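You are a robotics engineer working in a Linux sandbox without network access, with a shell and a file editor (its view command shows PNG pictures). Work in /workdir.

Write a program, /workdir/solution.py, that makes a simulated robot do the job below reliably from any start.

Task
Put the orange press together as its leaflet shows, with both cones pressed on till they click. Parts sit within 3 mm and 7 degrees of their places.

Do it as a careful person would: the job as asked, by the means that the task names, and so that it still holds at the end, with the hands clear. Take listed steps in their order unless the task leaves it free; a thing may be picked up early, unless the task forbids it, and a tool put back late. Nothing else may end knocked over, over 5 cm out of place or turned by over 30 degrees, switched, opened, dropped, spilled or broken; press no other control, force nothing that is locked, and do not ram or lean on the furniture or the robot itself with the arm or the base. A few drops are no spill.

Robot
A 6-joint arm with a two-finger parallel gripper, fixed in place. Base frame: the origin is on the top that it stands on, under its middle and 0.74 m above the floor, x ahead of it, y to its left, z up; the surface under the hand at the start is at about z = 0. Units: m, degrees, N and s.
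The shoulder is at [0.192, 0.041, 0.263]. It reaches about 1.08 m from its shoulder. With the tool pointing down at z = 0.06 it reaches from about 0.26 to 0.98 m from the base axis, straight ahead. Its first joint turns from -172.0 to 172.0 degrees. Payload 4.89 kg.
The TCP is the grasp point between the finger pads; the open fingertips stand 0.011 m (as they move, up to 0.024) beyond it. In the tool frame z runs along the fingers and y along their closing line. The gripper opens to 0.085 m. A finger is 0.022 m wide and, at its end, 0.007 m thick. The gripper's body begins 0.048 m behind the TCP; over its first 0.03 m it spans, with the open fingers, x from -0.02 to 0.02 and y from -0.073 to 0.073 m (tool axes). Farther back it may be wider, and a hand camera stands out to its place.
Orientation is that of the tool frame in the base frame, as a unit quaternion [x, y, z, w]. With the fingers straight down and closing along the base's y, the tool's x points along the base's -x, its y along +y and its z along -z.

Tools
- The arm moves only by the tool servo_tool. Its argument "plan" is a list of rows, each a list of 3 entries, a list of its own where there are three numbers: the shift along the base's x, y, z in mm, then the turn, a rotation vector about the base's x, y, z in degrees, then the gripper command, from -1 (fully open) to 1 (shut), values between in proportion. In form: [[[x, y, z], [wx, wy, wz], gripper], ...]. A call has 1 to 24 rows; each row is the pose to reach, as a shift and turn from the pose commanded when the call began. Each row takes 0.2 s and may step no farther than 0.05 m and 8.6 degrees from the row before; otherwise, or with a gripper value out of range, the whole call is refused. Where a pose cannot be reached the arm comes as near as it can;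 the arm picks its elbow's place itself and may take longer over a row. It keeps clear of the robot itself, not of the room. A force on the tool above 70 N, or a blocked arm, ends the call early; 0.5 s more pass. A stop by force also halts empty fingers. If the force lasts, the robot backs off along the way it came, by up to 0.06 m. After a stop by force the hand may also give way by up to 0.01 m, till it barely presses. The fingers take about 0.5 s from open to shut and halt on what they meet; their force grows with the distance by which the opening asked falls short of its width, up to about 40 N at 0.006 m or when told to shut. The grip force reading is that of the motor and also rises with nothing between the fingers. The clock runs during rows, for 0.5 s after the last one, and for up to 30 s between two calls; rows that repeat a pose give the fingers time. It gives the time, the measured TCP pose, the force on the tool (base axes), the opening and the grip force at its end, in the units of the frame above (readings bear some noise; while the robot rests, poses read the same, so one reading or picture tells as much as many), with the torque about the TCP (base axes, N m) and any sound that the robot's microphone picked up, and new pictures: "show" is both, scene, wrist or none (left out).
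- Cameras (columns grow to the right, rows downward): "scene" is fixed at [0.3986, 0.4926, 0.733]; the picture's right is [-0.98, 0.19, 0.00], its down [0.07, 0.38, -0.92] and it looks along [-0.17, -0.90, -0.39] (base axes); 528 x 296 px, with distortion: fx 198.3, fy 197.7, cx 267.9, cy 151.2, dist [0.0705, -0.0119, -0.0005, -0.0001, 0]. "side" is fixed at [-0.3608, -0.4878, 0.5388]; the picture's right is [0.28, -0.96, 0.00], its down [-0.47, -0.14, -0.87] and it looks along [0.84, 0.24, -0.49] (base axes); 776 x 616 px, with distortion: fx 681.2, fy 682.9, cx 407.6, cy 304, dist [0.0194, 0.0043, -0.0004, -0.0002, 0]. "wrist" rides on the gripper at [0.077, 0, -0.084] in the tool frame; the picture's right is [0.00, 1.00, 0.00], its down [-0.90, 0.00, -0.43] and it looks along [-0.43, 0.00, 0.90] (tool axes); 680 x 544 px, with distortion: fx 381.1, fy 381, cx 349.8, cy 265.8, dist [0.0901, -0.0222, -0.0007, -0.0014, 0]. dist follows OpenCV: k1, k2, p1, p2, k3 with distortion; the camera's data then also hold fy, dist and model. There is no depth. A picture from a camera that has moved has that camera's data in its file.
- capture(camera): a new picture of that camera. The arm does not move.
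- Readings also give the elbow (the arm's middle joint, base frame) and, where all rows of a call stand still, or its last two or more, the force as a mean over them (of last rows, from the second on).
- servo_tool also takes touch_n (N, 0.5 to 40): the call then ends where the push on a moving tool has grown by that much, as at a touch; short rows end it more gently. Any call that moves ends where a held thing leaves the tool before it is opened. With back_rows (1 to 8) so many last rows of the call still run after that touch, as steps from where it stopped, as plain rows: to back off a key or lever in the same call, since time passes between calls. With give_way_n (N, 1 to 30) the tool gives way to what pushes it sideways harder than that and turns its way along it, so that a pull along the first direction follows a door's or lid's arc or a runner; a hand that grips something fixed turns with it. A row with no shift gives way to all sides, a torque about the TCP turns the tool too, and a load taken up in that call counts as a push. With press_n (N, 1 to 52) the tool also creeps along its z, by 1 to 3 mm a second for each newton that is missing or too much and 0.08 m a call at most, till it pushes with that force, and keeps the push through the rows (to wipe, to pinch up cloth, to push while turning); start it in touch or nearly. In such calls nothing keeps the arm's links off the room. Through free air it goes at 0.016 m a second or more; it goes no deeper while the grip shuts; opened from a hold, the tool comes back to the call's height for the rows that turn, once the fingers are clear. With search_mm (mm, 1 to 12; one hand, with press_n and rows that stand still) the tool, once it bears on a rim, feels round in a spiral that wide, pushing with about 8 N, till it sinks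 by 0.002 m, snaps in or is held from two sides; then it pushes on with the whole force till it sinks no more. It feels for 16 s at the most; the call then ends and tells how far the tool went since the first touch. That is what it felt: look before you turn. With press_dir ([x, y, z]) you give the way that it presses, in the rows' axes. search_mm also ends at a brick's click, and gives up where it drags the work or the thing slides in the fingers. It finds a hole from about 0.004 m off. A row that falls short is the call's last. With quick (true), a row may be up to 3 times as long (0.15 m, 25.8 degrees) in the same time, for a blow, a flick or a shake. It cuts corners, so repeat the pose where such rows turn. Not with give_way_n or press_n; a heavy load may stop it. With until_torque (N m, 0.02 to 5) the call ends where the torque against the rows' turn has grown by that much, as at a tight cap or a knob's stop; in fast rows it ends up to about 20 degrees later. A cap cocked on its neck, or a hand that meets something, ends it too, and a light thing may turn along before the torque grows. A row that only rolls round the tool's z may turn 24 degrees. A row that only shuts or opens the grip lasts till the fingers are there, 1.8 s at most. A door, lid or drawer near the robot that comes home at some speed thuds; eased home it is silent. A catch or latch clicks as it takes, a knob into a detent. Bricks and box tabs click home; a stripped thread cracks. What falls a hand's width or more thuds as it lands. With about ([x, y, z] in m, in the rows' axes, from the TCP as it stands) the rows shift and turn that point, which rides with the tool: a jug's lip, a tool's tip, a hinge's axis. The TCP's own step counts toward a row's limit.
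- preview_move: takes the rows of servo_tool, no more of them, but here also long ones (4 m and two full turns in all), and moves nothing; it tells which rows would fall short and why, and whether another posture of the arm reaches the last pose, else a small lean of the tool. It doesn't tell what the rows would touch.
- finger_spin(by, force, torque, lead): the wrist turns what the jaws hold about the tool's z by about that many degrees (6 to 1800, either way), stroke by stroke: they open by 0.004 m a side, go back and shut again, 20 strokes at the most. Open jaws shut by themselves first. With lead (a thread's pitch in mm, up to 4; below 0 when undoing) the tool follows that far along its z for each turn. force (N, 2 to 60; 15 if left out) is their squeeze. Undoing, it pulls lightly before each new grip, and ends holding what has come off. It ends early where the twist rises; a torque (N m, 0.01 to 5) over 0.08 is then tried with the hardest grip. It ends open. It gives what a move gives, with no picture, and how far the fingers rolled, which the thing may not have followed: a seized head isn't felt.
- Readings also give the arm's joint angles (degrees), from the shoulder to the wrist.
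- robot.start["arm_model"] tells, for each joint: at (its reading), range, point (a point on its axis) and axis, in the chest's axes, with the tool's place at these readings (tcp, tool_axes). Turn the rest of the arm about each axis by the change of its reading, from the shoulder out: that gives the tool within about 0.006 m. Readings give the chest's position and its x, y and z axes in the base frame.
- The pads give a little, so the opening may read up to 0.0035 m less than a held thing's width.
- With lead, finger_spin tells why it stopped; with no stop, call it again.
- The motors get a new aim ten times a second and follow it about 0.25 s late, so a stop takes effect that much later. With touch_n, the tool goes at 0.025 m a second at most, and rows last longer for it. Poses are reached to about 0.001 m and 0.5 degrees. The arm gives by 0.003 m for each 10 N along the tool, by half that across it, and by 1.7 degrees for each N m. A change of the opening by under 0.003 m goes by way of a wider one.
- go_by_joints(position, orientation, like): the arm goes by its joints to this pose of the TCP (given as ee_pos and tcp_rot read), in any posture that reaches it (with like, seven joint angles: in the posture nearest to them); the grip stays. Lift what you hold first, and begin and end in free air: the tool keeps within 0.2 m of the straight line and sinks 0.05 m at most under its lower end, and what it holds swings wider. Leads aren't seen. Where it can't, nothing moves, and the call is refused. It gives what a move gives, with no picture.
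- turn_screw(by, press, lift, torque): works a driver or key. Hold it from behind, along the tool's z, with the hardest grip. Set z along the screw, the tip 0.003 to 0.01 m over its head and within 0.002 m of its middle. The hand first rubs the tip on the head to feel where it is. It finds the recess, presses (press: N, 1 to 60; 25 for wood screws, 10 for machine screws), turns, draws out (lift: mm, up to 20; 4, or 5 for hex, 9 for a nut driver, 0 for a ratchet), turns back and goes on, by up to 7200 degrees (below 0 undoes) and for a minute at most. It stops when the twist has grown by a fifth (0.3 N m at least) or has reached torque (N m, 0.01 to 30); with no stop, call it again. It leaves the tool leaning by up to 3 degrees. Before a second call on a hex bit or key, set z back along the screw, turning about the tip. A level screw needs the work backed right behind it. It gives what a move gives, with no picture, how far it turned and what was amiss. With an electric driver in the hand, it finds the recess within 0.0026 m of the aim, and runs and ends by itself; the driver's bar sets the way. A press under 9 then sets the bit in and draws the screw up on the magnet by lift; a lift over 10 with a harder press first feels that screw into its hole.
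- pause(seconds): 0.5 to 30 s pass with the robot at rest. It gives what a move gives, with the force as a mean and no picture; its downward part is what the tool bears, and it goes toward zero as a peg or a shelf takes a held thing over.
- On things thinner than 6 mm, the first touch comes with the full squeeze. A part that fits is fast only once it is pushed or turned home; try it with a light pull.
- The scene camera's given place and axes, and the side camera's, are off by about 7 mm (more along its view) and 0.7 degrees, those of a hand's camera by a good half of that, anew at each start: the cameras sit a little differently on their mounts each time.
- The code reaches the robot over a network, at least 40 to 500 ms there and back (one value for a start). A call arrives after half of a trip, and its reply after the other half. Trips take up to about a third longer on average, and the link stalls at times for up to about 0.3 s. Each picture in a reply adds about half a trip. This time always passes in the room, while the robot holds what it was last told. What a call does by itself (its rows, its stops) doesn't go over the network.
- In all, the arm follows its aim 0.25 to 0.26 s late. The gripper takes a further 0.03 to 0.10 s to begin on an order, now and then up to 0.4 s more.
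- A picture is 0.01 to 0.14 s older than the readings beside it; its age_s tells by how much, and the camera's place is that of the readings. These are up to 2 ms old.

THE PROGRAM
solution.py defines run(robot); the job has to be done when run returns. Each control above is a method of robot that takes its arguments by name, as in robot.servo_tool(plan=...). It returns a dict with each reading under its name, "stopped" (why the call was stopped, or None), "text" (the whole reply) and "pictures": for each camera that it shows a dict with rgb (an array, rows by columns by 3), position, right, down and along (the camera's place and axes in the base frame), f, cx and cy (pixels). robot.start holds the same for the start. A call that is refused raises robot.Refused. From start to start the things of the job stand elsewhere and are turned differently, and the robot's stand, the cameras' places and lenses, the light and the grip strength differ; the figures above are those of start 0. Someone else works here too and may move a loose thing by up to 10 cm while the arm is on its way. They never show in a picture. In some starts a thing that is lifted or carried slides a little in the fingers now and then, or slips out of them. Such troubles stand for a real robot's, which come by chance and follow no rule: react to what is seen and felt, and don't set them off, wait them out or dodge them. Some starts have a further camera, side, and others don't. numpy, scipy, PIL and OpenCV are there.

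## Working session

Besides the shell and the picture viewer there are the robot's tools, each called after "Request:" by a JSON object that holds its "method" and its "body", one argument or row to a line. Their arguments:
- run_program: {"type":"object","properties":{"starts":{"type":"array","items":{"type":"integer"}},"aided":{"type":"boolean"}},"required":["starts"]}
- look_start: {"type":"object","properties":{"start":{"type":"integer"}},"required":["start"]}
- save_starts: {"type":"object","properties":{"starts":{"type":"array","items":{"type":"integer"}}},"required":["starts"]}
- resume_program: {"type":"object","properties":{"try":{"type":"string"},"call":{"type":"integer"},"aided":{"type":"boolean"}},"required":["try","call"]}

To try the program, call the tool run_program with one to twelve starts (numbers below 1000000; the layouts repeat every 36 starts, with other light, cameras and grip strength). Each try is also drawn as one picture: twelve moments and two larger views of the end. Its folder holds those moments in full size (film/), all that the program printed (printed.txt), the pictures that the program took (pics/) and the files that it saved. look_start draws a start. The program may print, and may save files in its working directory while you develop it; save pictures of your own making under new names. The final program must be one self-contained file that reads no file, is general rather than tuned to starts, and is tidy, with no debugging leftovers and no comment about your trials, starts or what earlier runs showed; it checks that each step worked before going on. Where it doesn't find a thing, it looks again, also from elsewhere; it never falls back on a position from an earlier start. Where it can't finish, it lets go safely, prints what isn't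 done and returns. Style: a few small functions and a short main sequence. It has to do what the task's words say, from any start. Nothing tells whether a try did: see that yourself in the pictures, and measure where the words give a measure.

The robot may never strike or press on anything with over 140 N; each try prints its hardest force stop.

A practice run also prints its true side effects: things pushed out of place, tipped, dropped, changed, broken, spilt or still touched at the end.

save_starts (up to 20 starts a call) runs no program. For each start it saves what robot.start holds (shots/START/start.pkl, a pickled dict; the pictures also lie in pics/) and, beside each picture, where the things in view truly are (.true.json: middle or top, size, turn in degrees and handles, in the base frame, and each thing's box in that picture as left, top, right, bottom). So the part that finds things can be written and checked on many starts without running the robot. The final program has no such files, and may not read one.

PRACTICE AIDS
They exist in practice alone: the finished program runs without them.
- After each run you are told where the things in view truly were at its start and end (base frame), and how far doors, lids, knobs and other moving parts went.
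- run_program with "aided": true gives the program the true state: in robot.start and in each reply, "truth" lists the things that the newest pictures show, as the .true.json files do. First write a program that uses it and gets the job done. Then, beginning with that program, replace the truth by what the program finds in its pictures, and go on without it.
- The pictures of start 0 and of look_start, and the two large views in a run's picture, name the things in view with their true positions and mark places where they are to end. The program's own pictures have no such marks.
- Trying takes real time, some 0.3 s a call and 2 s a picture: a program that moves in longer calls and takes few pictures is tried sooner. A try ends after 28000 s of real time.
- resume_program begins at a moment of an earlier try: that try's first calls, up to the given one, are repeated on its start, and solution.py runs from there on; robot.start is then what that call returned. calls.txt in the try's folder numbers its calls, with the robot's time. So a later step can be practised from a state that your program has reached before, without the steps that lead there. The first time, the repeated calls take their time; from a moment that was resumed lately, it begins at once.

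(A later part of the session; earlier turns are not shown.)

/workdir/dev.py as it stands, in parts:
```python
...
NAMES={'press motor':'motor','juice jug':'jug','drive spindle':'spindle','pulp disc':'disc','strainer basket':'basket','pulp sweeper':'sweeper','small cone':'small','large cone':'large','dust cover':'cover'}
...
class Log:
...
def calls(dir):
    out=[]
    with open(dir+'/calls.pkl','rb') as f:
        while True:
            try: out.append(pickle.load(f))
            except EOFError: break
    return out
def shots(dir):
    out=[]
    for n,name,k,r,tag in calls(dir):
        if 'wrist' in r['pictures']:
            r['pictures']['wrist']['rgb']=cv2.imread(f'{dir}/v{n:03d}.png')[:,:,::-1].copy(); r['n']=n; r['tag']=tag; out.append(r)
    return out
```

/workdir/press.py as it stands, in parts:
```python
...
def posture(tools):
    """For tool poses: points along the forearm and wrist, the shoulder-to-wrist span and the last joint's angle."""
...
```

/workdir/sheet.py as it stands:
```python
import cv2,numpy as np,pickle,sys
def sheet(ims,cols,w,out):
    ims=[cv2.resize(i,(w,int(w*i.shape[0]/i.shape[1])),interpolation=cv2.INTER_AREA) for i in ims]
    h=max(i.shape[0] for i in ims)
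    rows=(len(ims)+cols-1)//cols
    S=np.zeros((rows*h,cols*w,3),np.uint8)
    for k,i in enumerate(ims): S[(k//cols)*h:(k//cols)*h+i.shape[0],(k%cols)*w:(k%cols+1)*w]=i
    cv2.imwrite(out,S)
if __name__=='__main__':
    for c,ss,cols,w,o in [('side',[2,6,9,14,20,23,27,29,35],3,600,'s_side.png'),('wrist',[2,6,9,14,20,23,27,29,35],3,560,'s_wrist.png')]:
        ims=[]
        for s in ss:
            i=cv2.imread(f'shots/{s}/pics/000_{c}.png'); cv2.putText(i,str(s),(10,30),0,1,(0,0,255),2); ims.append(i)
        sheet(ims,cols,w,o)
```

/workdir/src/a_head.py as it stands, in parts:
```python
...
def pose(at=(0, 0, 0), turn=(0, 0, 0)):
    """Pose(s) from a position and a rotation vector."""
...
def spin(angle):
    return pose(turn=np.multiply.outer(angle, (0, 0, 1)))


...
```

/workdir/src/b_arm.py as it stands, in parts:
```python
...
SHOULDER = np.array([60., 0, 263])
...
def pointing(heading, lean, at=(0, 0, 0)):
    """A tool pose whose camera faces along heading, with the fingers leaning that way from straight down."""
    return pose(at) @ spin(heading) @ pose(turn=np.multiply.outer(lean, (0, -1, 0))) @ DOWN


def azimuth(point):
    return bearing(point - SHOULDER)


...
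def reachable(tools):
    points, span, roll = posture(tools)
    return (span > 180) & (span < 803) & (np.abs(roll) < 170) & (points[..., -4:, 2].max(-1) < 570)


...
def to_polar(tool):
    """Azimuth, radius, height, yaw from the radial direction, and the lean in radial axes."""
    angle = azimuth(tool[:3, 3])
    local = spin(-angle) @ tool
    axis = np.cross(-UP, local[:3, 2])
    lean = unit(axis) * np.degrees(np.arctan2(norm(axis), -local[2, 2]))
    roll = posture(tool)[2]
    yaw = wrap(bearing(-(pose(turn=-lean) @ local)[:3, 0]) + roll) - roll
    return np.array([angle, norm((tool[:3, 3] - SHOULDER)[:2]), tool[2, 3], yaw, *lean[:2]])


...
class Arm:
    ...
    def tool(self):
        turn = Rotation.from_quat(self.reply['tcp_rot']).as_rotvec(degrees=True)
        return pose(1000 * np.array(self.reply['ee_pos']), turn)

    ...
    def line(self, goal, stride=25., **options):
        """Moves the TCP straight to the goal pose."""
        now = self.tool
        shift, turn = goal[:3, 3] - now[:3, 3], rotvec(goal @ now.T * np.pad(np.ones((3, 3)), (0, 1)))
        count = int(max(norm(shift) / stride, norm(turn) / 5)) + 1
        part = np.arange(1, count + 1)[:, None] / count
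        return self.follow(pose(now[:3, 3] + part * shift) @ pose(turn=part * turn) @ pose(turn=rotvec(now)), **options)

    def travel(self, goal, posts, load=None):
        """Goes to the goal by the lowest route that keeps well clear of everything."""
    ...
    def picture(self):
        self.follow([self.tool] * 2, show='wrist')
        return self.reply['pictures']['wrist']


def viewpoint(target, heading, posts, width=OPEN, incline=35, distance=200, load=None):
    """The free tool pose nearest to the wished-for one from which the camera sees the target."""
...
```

```bash
cd /workdir && sed -i 's/yaw = wrap(bearing(-(pose(turn=-lean) @ local)\[:3, 0\]) + roll) - roll/yaw = roll + wrap(bearing(-(pose(turn=-lean) @ local)[:3, 0]) - roll)/; s/(span < 803)/(span < 808)/' src/b_arm.py && cat src/a_head.py src/b_arm.py > press.py && cat > solution.py <<'E'
import sys; sys.path.insert(0,'/workdir')
from press import *
import dev, pickle
def run(robot):
    robot=dev.Log(robot); arm=Arm(robot); T={}
    def note():
        for t in arm.reply.get('truth',[]):
            if t['name'] in dev.NAMES: T[dev.NAMES[t['name']]]=t
    def shot(tag):
        robot.tag=tag; arm.picture(); note(); robot.tag=''
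    note()
    az=[-85,-55,-25,5,35,65]
    if azimuth(arm.tool[:3,3])>-10: az=az[::-1]
    for ring,(rho,z,lean) in enumerate([(424,290,-20),(500,320,22)]):
        for a in (az[::-1] if ring else az):
            g=pose(SHOULDER*(1,1,0))@spin(a)@pointing(0,lean,(rho,0,z))
            arm.travel(g,[]); shot('scan'); print(a,ring,(arm.tool-g)[:3,3].round(1))
    def posts(): return [(1000*t['centre'][0],1000*t['centre'][1],500*max(t['size'][:2]),1000*t['foot_top_z'][1]) for t in T.values()]
    print(list(T))
    def look(n,h,i,d,z=None):
        c=1000*np.array(T[n]['centre'])
        if n=='jug': c[:2]-=18*np.array([np.cos(np.radians(T[n]['yaw'])),np.sin(np.radians(T[n]['yaw']))])
        if z: c[2]=z
        g=viewpoint(c,h,posts(),incline=i,distance=d)
        arm.travel(g,posts()); shot(n); print(n,h,to_polar(g).round(),(arm.tool-g)[:3,3].round(1),T[n]['centre'])
    for h,i,d in [(-80,25,200),(-30,50,280),(0,15,200),(80,25,200)]: look('motor',h,i,d,70)
    for n in sorted(set(T)-{'motor'},key=lambda n:azimuth(1000*np.array(T[n]['centre']))):
        for h in (-40,40): look(n,h,35,200)
E
python3 - <<'E'
import pickle,numpy as np
for s in range(36):
    d=pickle.load(open(f'/workdir/shots/{s}/start.pkl','rb')); print(s,d['ee_pos'],d['tcp_rot'],end=' | ')
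E
```

```text
0 [0.3319, -0.4279, 0.3079] [0.0, 1.0, 0.0, 0.0] | 1 [0.5157, -0.0869, 0.3705] [0.0, 1.0, 0.0, 0.0] | 2 [0.5656, 0.0516, 0.3667] [0.0, 1.0, 0.0, 0.0] | 3 [0.6425, 0.0727, 0.3458] [0.0, 1.0, 0.0, 0.0] | 4 [0.4073, -0.2124, 0.3273] [0.0, 1.0, 0.0, 0.0] | 5 [0.3065, -0.5671, 0.3113] [0.0, 1.0, 0.0, 0.0] | 6 [0.5469, 0.0794, 0.3049] [0.0, 1.0, 0.0, 0.0] | 7 [0.4317, -0.217, 0.3572] [0.0, 1.0, -0.001, -0.001] | 8 [0.1544, -0.3558, 0.3729] [0.0, 1.0, 0.0, 0.0] | 9 [0.0862, -0.3785, 0.3576] [0.0, 1.0, 0.0, 0.0] | 10 [0.2969, -0.4755, 0.3489] [0.0, 1.0, 0.0, 0.0] | 11 [0.384, -0.2623, 0.3751] [0.0, 1.0, 0.0, 0.0] | 12 [0.44, -0.066, 0.3634] [0.0, 1.0, 0.0, 0.0] | 13 [0.412, -0.389, 0.2724] [0.0, 1.0, 0.0, 0.0] | 14 [0.5966, -0.1243, 0.3698] [0.0, 1.0, 0.0, 0.0] | 15 [0.4886, -0.2185, 0.3725] [0.0, 1.0, -0.001, 0.0] | 16 [0.5273, -0.3207, 0.3204] [0.0, 1.0, 0.0, 0.0] | 17 [0.6374, 0.0792, 0.2866] [0.0, 1.0, 0.0, 0.0] | 18 [0.3709, -0.2773, 0.2813] [0.0, 1.0, 0.0, 0.0] | 19 [0.2061, -0.525, 0.3215] [0.0, 1.0, 0.0, 0.0] | 20 [0.1727, -0.3475, 0.3758] [0.0, 1.0, 0.001, -0.002] | 21 [0.239, -0.3692, 0.3497] [0.0, 1.0, 0.0, 0.0] | 22 [0.2366, -0.4347, 0.2917] [0.0, 1.0, 0.0, 0.0] | 23 [0.5113, -0.3239, 0.2775] [0.0, 1.0, 0.0, 0.0] | 24 [0.2212, -0.3945, 0.2747] [0.0, 1.0, 0.0, 0.0] | 25 [0.4764, -0.1087, 0.3589] [0.0, 1.0, 0.0, 0.0] | 26 [0.621, 0.0657, 0.2901] [0.0, 1.0, 0.0, 0.0] | 27 [0.3293, 0.3241, 0.3568] [0.001, 1.0, 0.0, 0.0] | 28 [0.5736, 0.069, 0.3618] [0.0, 1.0, 0.0, 0.0] | 29 [0.422, -0.1225, 0.2882] [0.0, 1.0, 0.0, 0.0] | 30 [0.1878, -0.5722, 0.3287] [0.0, 1.0, 0.0, 0.0] | 31 [0.6164, 0.0624, 0.3182] [0.0, 1.0, 0.0, 0.0] | 32 [0.3201, -0.35, 0.3654] [0.0, 1.0, 0.0, 0.0] | 33 [0.4674, 0.1436, 0.2798] [0.0, 1.0, 0.0, 0.0] | 34 [0.3982, -0.3248, 0.2724] [0.0,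 1.0, 0.0, 0.0] | 35 [0.5178, -0.3612, 0.3076] [0.0, 1.0, 0.0, 0.0] | 
```

Request:
{"method": "run_program", "body": {
  "starts": [0,9],
  "aided": true
}}

```text
start 0: the program crashed; ended at 50 s after 24 calls; force stops 0; side effects: none; picture: runs/011_start0/film.png
truly, at the start (base frame, m): press motor middle [0.53, -0.334, 0.04], turned 180.0 degrees; juice jug middle [0.752, -0.166, 0.042], turned 76.0 degrees; drive spindle middle [0.375, -0.249, 0.056], turned 180.0 degrees; pulp disc middle [0.873, -0.407, 0.019], turned -179.0 degrees; strainer basket middle [0.337, -0.455, 0.027], turned 155.0 degrees; pulp sweeper middle [0.701, -0.375, 0.021], turned 68.0 degrees; dust cover middle [0.195, -0.264, 0.053], turned 180.0 degrees; small cone middle [0.122, -0.504, 0.025], turned 80.0 degrees; large cone middle [1.056, -0.326, 0.026], turned -35.0 degrees; parts board middle [0.275, -0.334, 0.016], turned 180.0 degrees
truly, at the end (base frame, m): press motor middle [0.53, -0.334, 0.04], turned 180.0 degrees; juice jug middle [0.752, -0.166, 0.042], turned 76.0 degrees; drive spindle middle [0.375, -0.249, 0.056], turned 180.0 degrees; pulp disc middle [0.873, -0.407, 0.019], turned -179.0 degrees; strainer basket middle [0.337, -0.455, 0.027], turned 155.0 degrees; pulp sweeper middle [0.701, -0.375, 0.021], turned 68.0 degrees; dust cover middle [0.195, -0.264, 0.053], turned 180.0 degrees; small cone middle [0.122, -0.504, 0.025], turned 80.0 degrees; large cone middle [1.056, -0.326, 0.026], turned -35.0 degrees; parts board middle [0.275, -0.334, 0.016], turned 180.0 degrees
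-85 0 [ 0.5  0.3 -1.4]
-55 0 [-0.6  0.4  0.1]
-25 0 [ 0.9 -0.9  1.3]
5 0 [-1.6 -0.7 -1.2]
35 0 [ 0.2 -0.3  0.5]
65 0 [1.4 0.9 1.4]
65 1 [-0.3 -0.2  0. ]
35 1 [-1.4 -0.2  0.1]
5 1 [-0.3  0.8 -1.1]
-25 1 [ 0.4 -0.1  0.3]
-55 1 [0.3 0.3 1. ]
-85 1 [ 1.  -1.  -2.5]
['motor', 'jug', 'spindle', 'disc', 'basket', 'sweeper', 'cover', 'small', 'large']
Traceback (most recent call last):
  File "solution.py", line 26, in run
    for h,i,d in [(-80,25,200),(-30,50,280),(0,15,200),(80,25,200)]: look('motor',h,i,d,70)
                                                                     ~~~~^^^^^^^^^^^^^^^^^^
  File "solution.py", line 25, in look
    arm.travel(g,posts()); shot(n); print(n,h,to_polar(g).round(),(arm.tool-g)[:3,3].round(1),T[n]['centre'])
    ~~~~~~~~~~^^^^^^^^^^^
  File "/workdir/press.py", line 233, in travel
    stopped = self.follow(route(self.tool, goal, best[1], 40 if load is None else 25))
  File "/workdir/press.py", line 208, in follow
    self.reply = self.robot.servo_tool(plan=self.rows(path[first:first + 20]), **options)
                                            ~~~~~~~~~^^^^^^^^^^^^^^^^^^^^^^^^
  File "/workdir/press.py", line 203, in rows
    return [[(p[:3, 3] - now[:3, 3]).tolist(), rotvec(p @ now.T).tolist(), grip] for p in path]
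                                               ~~~~~~^^^^^^^^^^^
  File "/workdir/press.py", line 39, in rotvec
    return Rotation.from_matrix(frame[..., :3, :3]).as_rotvec(degrees=True)
           ~~~~~~~~~~~~~~~~~~~~^^^^^^^^^^^^^^^^^^^^
  File "scipy/spatial/transform/_rotation.pyx", line 1143, in scipy.spatial.transform._rotation.Rotation.from_matrix
ValueError: Non-positive determinant (left-handed or null coordinate frame) in rotation matrix 0: [[  46170.17524675 -220298.1665798   140141.99391156]
 [ -42826.54589023  204344.24050371 -129991.84949188]
 [  21988.99204374 -104918.872847     66744.46500342]].

start 9: the program crashed; ended at 44 s after 24 calls; force stops 0; side effects: none; picture: runs/011_start9/film.png
truly, at the start (base frame, m): press motor middle [0.48, -0.284, 0.04], turned 180.0 degrees; juice jug middle [0.676, -0.195, 0.044], turned -179.0 degrees; drive spindle middle [0.317, -0.22, 0.056], turned 179.0 degrees; pulp disc middle [0.907, -0.282, 0.017], turned 146.0 degrees; strainer basket middle [0.096, -0.389, 0.027], turned -90.0 degrees; pulp sweeper middle [0.663, -0.35, 0.021], turned -159.0 degrees; dust cover middle [0.285, -0.399, 0.053], turned -33.0 degrees; small cone middle [0.259, -0.119, 0.021], turned -169.0 degrees; large cone middle [0.851, -0.148, 0.034], turned 91.0 degrees; parts board middle [0.216, -0.304, 0.016], turned 179.0 degrees
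truly, at the end (base frame, m): press motor middle [0.48, -0.284, 0.04], turned 180.0 degrees; juice jug middle [0.676, -0.195, 0.044], turned -179.0 degrees; drive spindle middle [0.317, -0.22, 0.056], turned 179.0 degrees; pulp disc middle [0.907, -0.282, 0.017], turned 146.0 degrees; strainer basket middle [0.096, -0.389, 0.027], turned -90.0 degrees; pulp sweeper middle [0.663, -0.35, 0.021], turned -159.0 degrees; dust cover middle [0.285, -0.399, 0.053], turned -33.0 degrees; small cone middle [0.259, -0.119, 0.021], turned -169.0 degrees; large cone middle [0.851, -0.148, 0.034], turned 91.0 degrees; parts board middle [0.216, -0.304, 0.016], turned 179.0 degrees
-85 0 [0.3 0.1 0.1]
-55 0 [-0.1 -0.6 -0.1]
-25 0 [-0.5  0.7 -0.6]
5 0 [ 0.5 -1.8  0.4]
35 0 [-0.5  0.9  0.3]
65 0 [-0.3  1.3 -0.5]
65 1 [-0.  -0.4  0.9]
35 1 [ 0.4  0.8 -1. ]
5 1 [-0.2 -0.3  0.2]
-25 1 [ 0.1 -0.6  0.3]
-55 1 [ 0.2 -0.1 -0.5]
-85 1 [0.6 0.4 0.3]
['motor', 'jug', 'spindle', 'disc', 'basket', 'sweeper', 'cover', 'small', 'large']
Traceback (most recent call last):
  File "solution.py", line 26, in run
    for h,i,d in [(-80,25,200),(-30,50,280),(0,15,200),(80,25,200)]: look('motor',h,i,d,70)
                                                                     ~~~~^^^^^^^^^^^^^^^^^^
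  File "solution.py", line 25, in look
    arm.travel(g,posts()); shot(n); print(n,h,to_polar(g).round(),(arm.tool-g)[:3,3].round(1),T[n]['centre'])
    ~~~~~~~~~~^^^^^^^^^^^
  File "/workdir/press.py", line 233, in travel
    stopped = self.follow(route(self.tool, goal, best[1], 40 if load is None else 25))
  File "/workdir/press.py", line 208, in follow
    self.reply = self.robot.servo_tool(plan=self.rows(path[first:first + 20]), **options)
                                            ~~~~~~~~~^^^^^^^^^^^^^^^^^^^^^^^^
  File "/workdir/press.py", line 203, in rows
    return [[(p[:3, 3] - now[:3, 3]).tolist(), rotvec(p @ now.T).tolist(), grip] for p in path]
                                               ~~~~~~^^^^^^^^^^^
  File "/workdir/press.py", line 39, in rotvec
    return Rotation.from_matrix(frame[..., :3, :3]).as_rotvec(degrees=True)
           ~~~~~~~~~~~~~~~~~~~~^^^^^^^^^^^^^^^^^^^^
  File "scipy/spatial/transform/_rotation.pyx", line 1143, in scipy.spatial.transform._rotation.Rotation.from_matrix
ValueError: Non-positive determinant (left-handed or null coordinate frame) in rotation matrix 0: [[  41589.98087056 -198646.46637951  127841.56868342]
 [ -39048.04623628  186506.28803936 -120027.10579074]
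 [  22504.54799061 -107488.29951288   69175.6347174 ]].
```

```bash
cd /workdir; ls runs runs/*start9 runs/*start9/log | head -70
```

```text
runs:
002_start1
004_start13
005_start13
006_start3
007_start3
008_start3
009_start3
010_start29
011_start0
011_start9

runs/011_start9:
calls.txt
film
film.png
log
pics
printed.txt
solution.py

runs/011_start9/log:
calls.pkl
v000.png
v002.png
v004.png
v006.png
v008.png
v010.png
v012.png
v014.png
v016.png
v018.png
v020.png
v022.png
v024.png
```

```bash
cd /workdir && sed -i 's/rotvec(p @ now.T)/rotvec(p @ inv(now))/; s/rotvec(goal @ now.T \* np.pad(np.ones((3, 3)), (0, 1)))/rotvec(goal @ inv(now))/' src/b_arm.py && cat src/a_head.py src/b_arm.py > press.py && sed -i "s/^    robot=dev.Log(robot);/    sys.stdout=open('out.txt','w',buffering=1); robot=dev.Log(robot);/" solution.py && rm -rf runs/011_*
```

```text
(no output)
```

Request:
{"method": "run_program", "body": {
  "starts": [0,9],
  "aided": true
}}

```text
start 0: the program ran to its end; ended at 139 s after 65 calls; force stops 0; side effects: none; picture: runs/012_start0/film.png
truly, at the start (base frame, m): press motor middle [0.53, -0.334, 0.04], turned 180.0 degrees; juice jug middle [0.752, -0.166, 0.042], turned 76.0 degrees; drive spindle middle [0.375, -0.249, 0.056], turned 180.0 degrees; pulp disc middle [0.873, -0.407, 0.019], turned -179.0 degrees; strainer basket middle [0.337, -0.455, 0.027], turned 155.0 degrees; pulp sweeper middle [0.701, -0.375, 0.021], turned 68.0 degrees; dust cover middle [0.195, -0.264, 0.053], turned 180.0 degrees; small cone middle [0.122, -0.504, 0.025], turned 80.0 degrees; large cone middle [1.056, -0.326, 0.026], turned -35.0 degrees; parts board middle [0.275, -0.334, 0.016], turned 180.0 degrees
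truly, at the end (base frame, m): press motor middle [0.53, -0.334, 0.04], turned 180.0 degrees; juice jug middle [0.752, -0.166, 0.042], turned 76.0 degrees; drive spindle middle [0.375, -0.249, 0.056], turned 180.0 degrees; pulp disc middle [0.873, -0.407, 0.019], turned -179.0 degrees; strainer basket middle [0.337, -0.455, 0.027], turned 155.0 degrees; pulp sweeper middle [0.701, -0.375, 0.021], turned 68.0 degrees; dust cover middle [0.195, -0.264, 0.053], turned 180.0 degrees; small cone middle [0.122, -0.504, 0.025], turned 80.0 degrees; large cone middle [1.056, -0.326, 0.026], turned -35.0 degrees; parts board middle [0.781, -0.329, 0.004], turned -179.0 degrees; orange press leaflet middle [0.781, -0.57, 0.133], turned -179.0 degrees

start 9: the program ran to its end; ended at 115 s after 65 calls; force stops 0; side effects: none; picture: runs/012_start9/film.png
truly, at the start (base frame, m): press motor middle [0.48, -0.284, 0.04], turned 180.0 degrees; juice jug middle [0.676, -0.195, 0.044], turned -179.0 degrees; drive spindle middle [0.317, -0.22, 0.056], turned 179.0 degrees; pulp disc middle [0.907, -0.282, 0.017], turned 146.0 degrees; strainer basket middle [0.096, -0.389, 0.027], turned -90.0 degrees; pulp sweeper middle [0.663, -0.35, 0.021], turned -159.0 degrees; dust cover middle [0.285, -0.399, 0.053], turned -33.0 degrees; small cone middle [0.259, -0.119, 0.021], turned -169.0 degrees; large cone middle [0.851, -0.148, 0.034], turned 91.0 degrees; parts board middle [0.216, -0.304, 0.016], turned 179.0 degrees
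truly, at the end (base frame, m): press motor middle [0.48, -0.284, 0.04], turned 180.0 degrees; juice jug middle [0.676, -0.195, 0.044], turned -179.0 degrees; drive spindle middle [0.317, -0.22, 0.056], turned 179.0 degrees; pulp disc middle [0.907, -0.282, 0.017], turned 146.0 degrees; strainer basket middle [0.096, -0.389, 0.027], turned -90.0 degrees; pulp sweeper middle [0.663, -0.35, 0.021], turned -159.0 degrees; dust cover middle [0.285, -0.399, 0.053], turned -33.0 degrees; small cone middle [0.259, -0.119, 0.021], turned -169.0 degrees; large cone middle [0.851, -0.148, 0.034], turned 91.0 degrees; parts board middle [0.736, -0.264, 0.004], turned -179.0 degrees; orange press leaflet middle [0.736, -0.505, 0.133], turned -179.0 degrees
```

```bash
cd /workdir; tail -n 21 runs/012_*/out.txt; python3 - <<'E'
import dev,cv2
from sheet import sheet
S=dev.shots('runs/012_start0/log')
sheet([s['pictures']['wrist']['rgb'][:,:,::-1] for s in S[1:]],6,320,'a.png')
E
```

```text
==> runs/012_start0/out.txt <==
['motor', 'jug', 'spindle', 'disc', 'basket', 'sweeper', 'cover', 'small', 'large']
motor -80 [-36. 577. 178. -80.  -7.  -1.] [ 1.6 -1.3  1.5] [0.53, -0.334, 0.04]
motor -30 [-29. 489. 221. -36. -19. -26.] [0.6 0.5 2.3] [0.53, -0.334, 0.04]
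motor 0 [-35. 598. 176.  -0.   0.   2.] [-0.1  0.1 -1.5] [0.53, -0.334, 0.04]
motor 80 [-35. 577. 178.  80.   7.  -1.] [-0.3  0.   0.5] [0.53, -0.334, 0.04]
small -40 [-82. 496. 132. -41. -12. -13.] [ 0.5  0.2 -0.4] [0.122, -0.504, 0.025]
small 40 [-84. 496. 132.  41.  12. -13.] [-0.1 -0.  -1. ] [0.122, -0.504, 0.025]
cover -40 [-63. 299. 161. -40.  -5.  -6.] [-0.9 -1.4 -0.3] [0.195, -0.264, 0.053]
cover 40 [-63. 299. 161.  40.   5.  -6.] [1.1 1.1 0.3] [0.195, -0.264, 0.053]
basket -40 [-58. 521. 134. -41. -12. -13.] [-0.9  0.7  0.2] [0.337, -0.455, 0.027]
basket 40 [-60. 521. 134.  41.  12. -13.] [ 0.4 -0.4  0.6] [0.337, -0.455, 0.027]
spindle -40 [-37. 389. 163. -42. -12. -13.] [-0.5 -0.6 -0.1] [0.375, -0.249, 0.056]
spindle 40 [-40. 389. 163.  42.  12. -13.] [ 1.5 -0.6  0.2] [0.375, -0.249, 0.056]
sweeper -40 [-30. 730. 128. -41. -11. -13.] [-1.8  1.1  0.9] [0.701, -0.375, 0.021]
sweeper 40 [-31. 730. 128.  41.  11. -13.] [ 0.9  0.1 -0.4] [0.701, -0.375, 0.021]
disc -40 [-26. 897. 126. -41. -11. -13.] [-0.2 -0.2 -0.5] [0.873, -0.407, 0.019]
disc 40 [-27. 897. 126.  41.  11. -13.] [-0.7  0.6  0.7] [0.873, -0.407, 0.019]
large -40 [ -18. 1014.  128.  -10.   -5.  -27.] [-0.8 -0.6 -2.1] [1.056, -0.326, 0.026]
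large 40 [ -20. 1009.  121.   42.   25.  -28.] [ 1.  -0.5  1.9] [1.056, -0.326, 0.026]
jug -40 [-14. 700. 149. -41. -11. -13.] [-0.9 -0.9 -0.7] [0.752, -0.166, 0.042]
jug 40 [-16. 700. 149.  41.  11. -13.] [ 2.   1.8 -0.7] [0.752, -0.166, 0.042]

==> runs/012_start9/out.txt <==
['motor', 'jug', 'spindle', 'disc', 'basket', 'sweeper', 'cover', 'small', 'large']
motor -80 [-34. 507. 178. -80.  -7.  -1.] [0.9 0.8 1.6] [0.48, -0.284, 0.04]
motor -30 [-27. 420. 221. -37. -20. -26.] [-0.6 -0.8 -0.4] [0.48, -0.284, 0.04]
motor 0 [-34. 529. 176.  -0.   0.   2.] [ 0.3 -0.2  0.1] [0.48, -0.284, 0.04]
motor 80 [-34. 507. 178.  80.   7.  -1.] [-0.   0.3 -0.4] [0.48, -0.284, 0.04]
basket -40 [-83. 379. 134. -42. -12. -13.] [ 0.2 -0.2  0.4] [0.096, -0.389, 0.027]
basket 40 [-86. 379. 134.  42.  12. -13.] [10.3  0.9  0.1] [0.096, -0.389, 0.027]
cover -40 [-59. 446. 160. -41. -12. -13.] [-0.5  0.5  0.5] [0.285, -0.399, 0.053]
cover 40 [-62. 446. 160.  41.  12. -13.] [ 0.4 -0.5 -0.7] [0.285, -0.399, 0.053]
spindle -40 [-38. 329. 163. -57. -15.  -9.] [-0.6 -0.3 -0.5] [0.317, -0.22, 0.056]
spindle 40 [-42. 326. 163.  42.  12. -13.] [0.8 0.2 0.9] [0.317, -0.22, 0.056]
small -40 [-36. 263. 122. -34.   7.  10.] [-0.5 -0.   0.1] [0.259, -0.119, 0.021]
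small 40 [-43. 189. 193.  52.  14. -11.] [ 31.1 -13.4   0.8] [0.259, -0.119, 0.021]
sweeper -40 [-29. 685. 128. -41. -11. -13.] [-0.5 -0.9  0.7] [0.663, -0.35, 0.021]
sweeper 40 [-31. 685. 128.  41.  11. -13.] [ 0.4  1.1 -0.7] [0.663, -0.35, 0.021]
disc -40 [-18. 880. 124. -41. -11. -13.] [-0.3 -0.2  0. ] [0.907, -0.282, 0.017]
disc 40 [-19. 880. 124.  41.  11. -13.] [-0.2 -0.5  0.3] [0.907, -0.282, 0.017]
jug -40 [-16. 651. 151. -41. -11. -13.] [0.1 0.4 0.3] [0.676, -0.195, 0.044]
jug 40 [-18. 651. 151.  41.  11. -13.] [ 0.5  0.2 -0.4] [0.676, -0.195, 0.044]
large -40 [-10. 793. 141. -41. -11. -13.] [-0.6 -0.1  0.4] [0.851, -0.148, 0.034]
large 40 [-11. 793. 141.  41.  11. -13.] [ 0.9 -0.  -0.1] [0.851, -0.148, 0.034]
```

View /workdir/a.png

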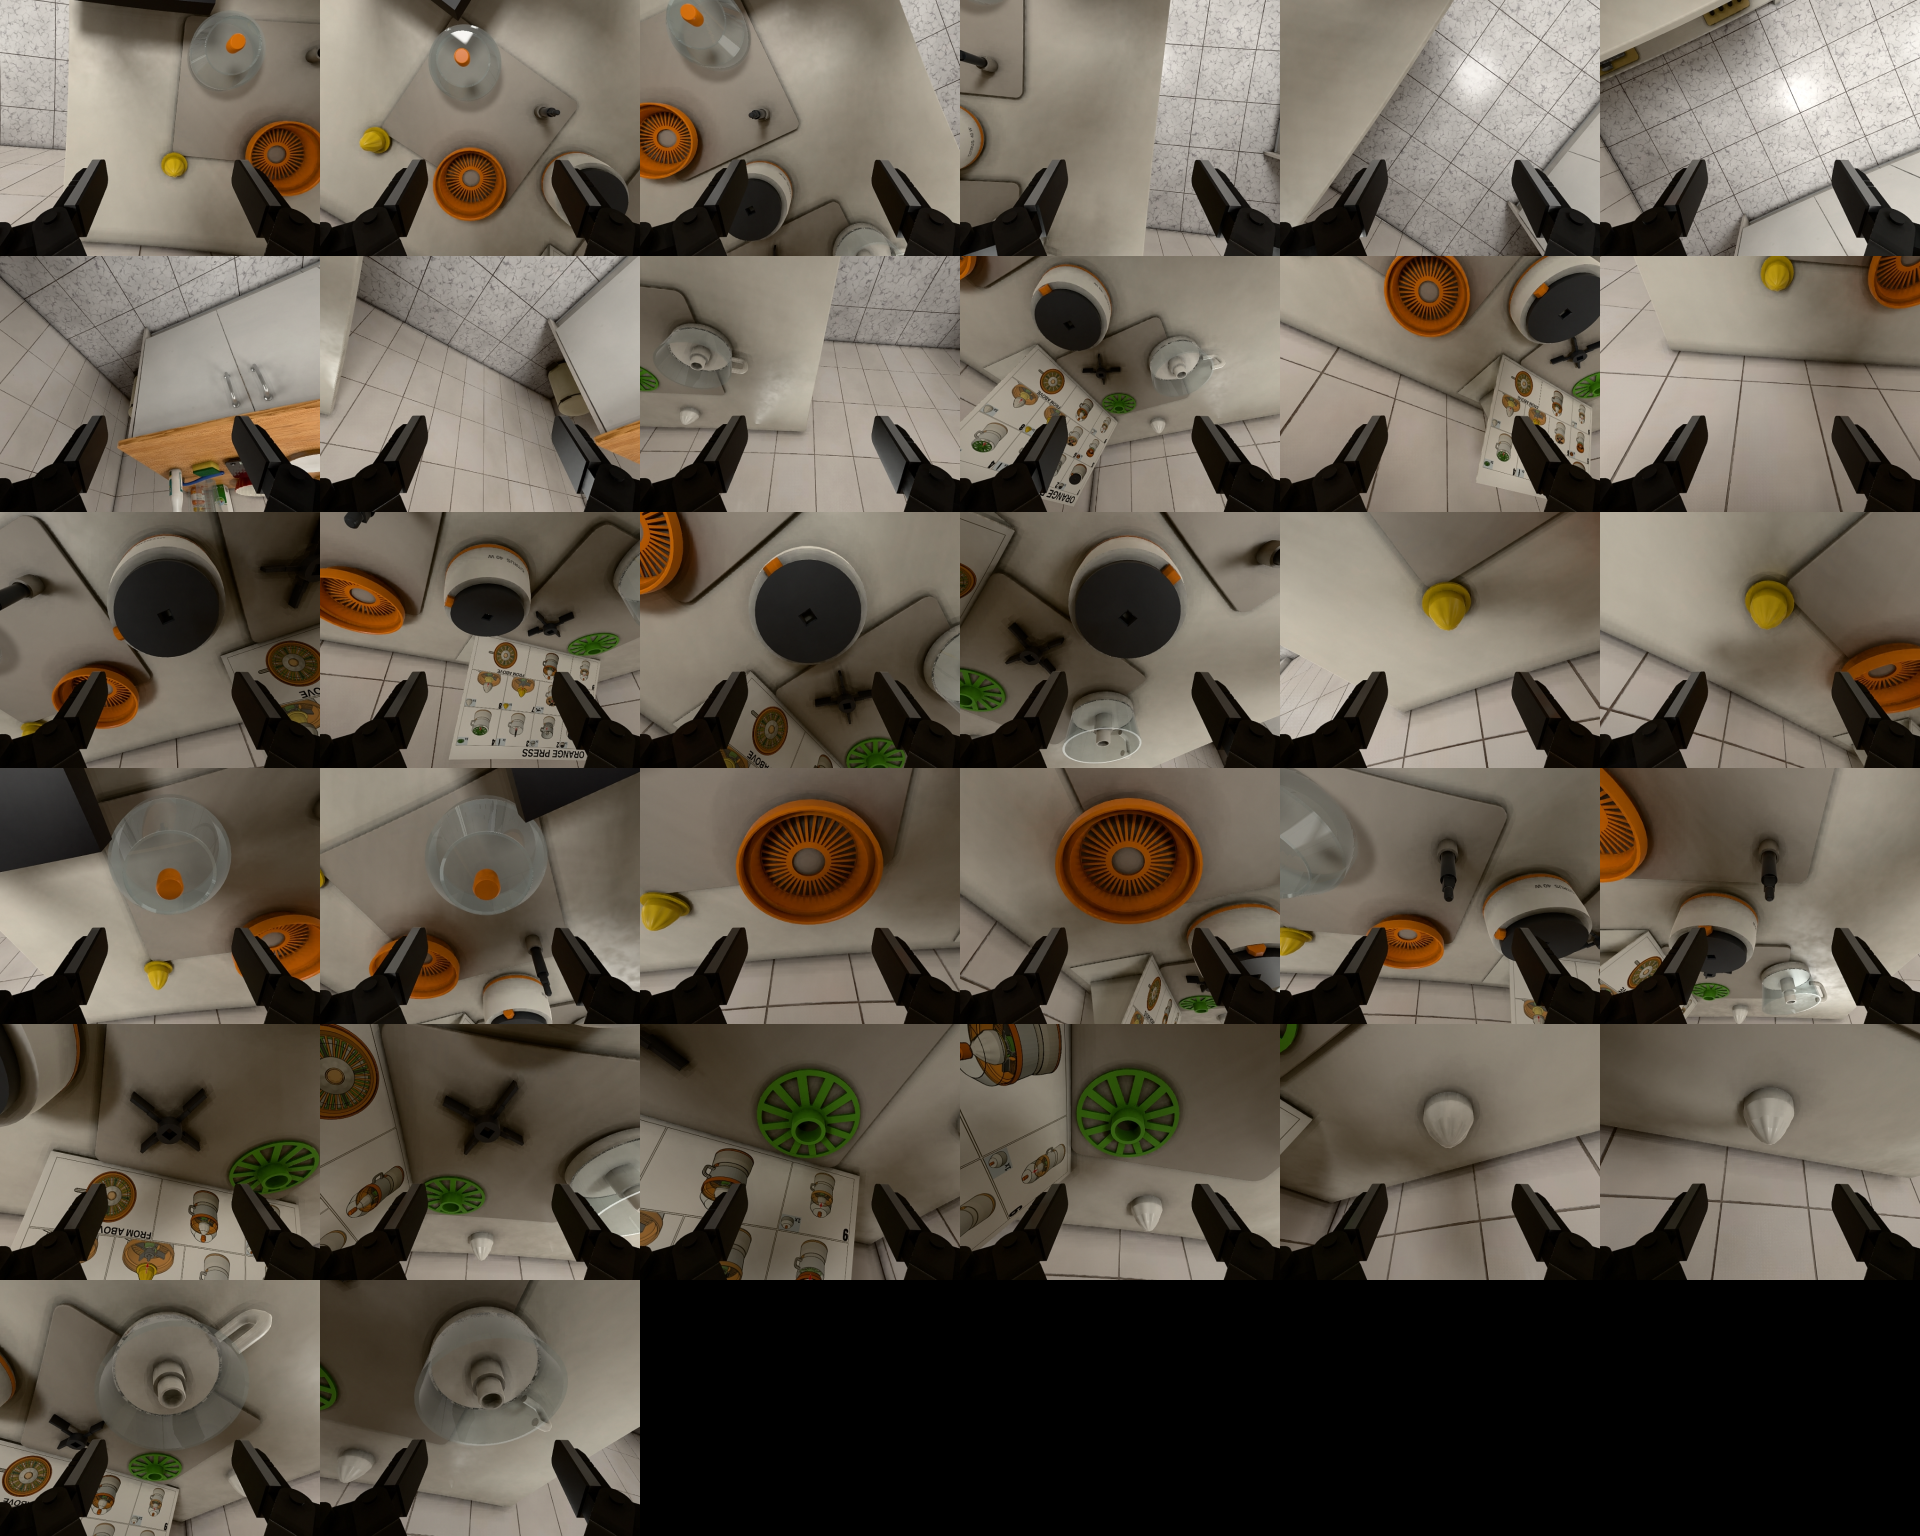

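```bash
cd /workdir && python3 - <<'E'
import dev
from press import *
np.set_printoptions(suppress=True,precision=0,linewidth=200)
for n,name,k,r,tag in dev.calls('runs/012_start9/log'):
    ex=[x for x in r if x not in ('stopped','text','time','ee_pos','tcp_rot','wrist_force','moment','width','gripper_force','joint angles','elbow','chest position','chest axes','pictures','arm_model','truth')]
    if 'short' in r['text'] or r['stopped']:
        class R: start=r
        T=Arm(R).tool
        print(n,ex,r['text'][:700]); print(posture(T))
E
```

```text
36 ['out of reach, approached as far as the arm can', "joints allow a turn about the tool's z of"] time: 60.2
ee_pos: [0.0946, -0.3766, 0.1339]
tcp_rot: [0.665, 0.738, -0.075, 0.085]
wrist_force: [0.3, 0.5, -0.4]
moment: [-0.01, 0.0, -0.02]
width: 0.0853
gripper_force: 0.1
joint angles: [-109.4, -0.1, 0.0, 149.8, 161.6, 84.4, -24.7]
elbow: [0.0683, -0.0033, 0.6883]
out of reach, approached as far as the arm can: row 6 (row 6: the arm would meet the robot's body; short by 0.001 m and 3.0 degrees)
joints allow a turn about the tool's z of: [190.0, -150.0]
chest position: [-0.0001, 0.0002, 0.263]
chest axes: [[1.0, 0.0, 0.0], [0.0, 1.0, 0.0], [0.0, 0.0, 1.0]]
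(array([[  60.,    0.,  688.],
       [  52.,  -23.,  646.],
       [  44.,  -46.,  603.],
       [  36.,  -70.,  561.],
       [  28.,  -93.,  519.],
       [  19., -116.,  476.],
       [  11., -140.,  434.],
       [   3., -163.,  392.],
       [  -5., -186.,  349.],
       [  59., -209.,  349.],
       [ 121., -230.,  349.],
       [  88., -322.,  370.]]), np.float64(215.25149978761635), np.float64(24.60890481316517))
48 ['out of reach, approached as far as the arm can', "joints allow a turn about the tool's z of"] time: 82.7
ee_pos: [0.229, -0.1422, 0.1942]
tcp_rot: [0.215, 0.972, 0.077, 0.059]
wrist_force: [0.3, 0.3, 0.2]
moment: [0.04, 0.01, 0.02]
width: 0.0853
gripper_force: 0.1
joint angles: [-90.2, -45.1, 0.0, 152.7, 100.4, 81.5, -65.9]
elbow: [0.0661, 0.2998, 0.5639]
out of reach, approached as far as the arm can: row 10 (row 10: the arm would meet the robot's body; short by 0.008 m and 8.0 degrees)
joints allow a turn about the tool's z of: [20.0, 0.0]
chest position: [-0.0001, 0.0002, 0.263]
chest axes: [[1.0, 0.0, 0.0], [0.0, 1.0, 0.0], [0.0, 0.0, 1.0]]
(array([[  60.,  300.,  564.],
       [  60.,  253.,  549.],
       [  60.,  207.,  534.],
       [  60.,  160.,  519.],
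       [  60.,  113.,  504.],
       [  60.,   67.,  489.],
       [  60.,   20.,  474.],
       [  60.,  -27.,  459.],
       [  60.,  -73.,  444.],
       [ 128.,  -73.,  444.],
       [ 193.,  -73.,  444.],
       [ 193., -172.,  432.]]), np.float64(195.43805724496067), np.float64(65.50960762841147))
```

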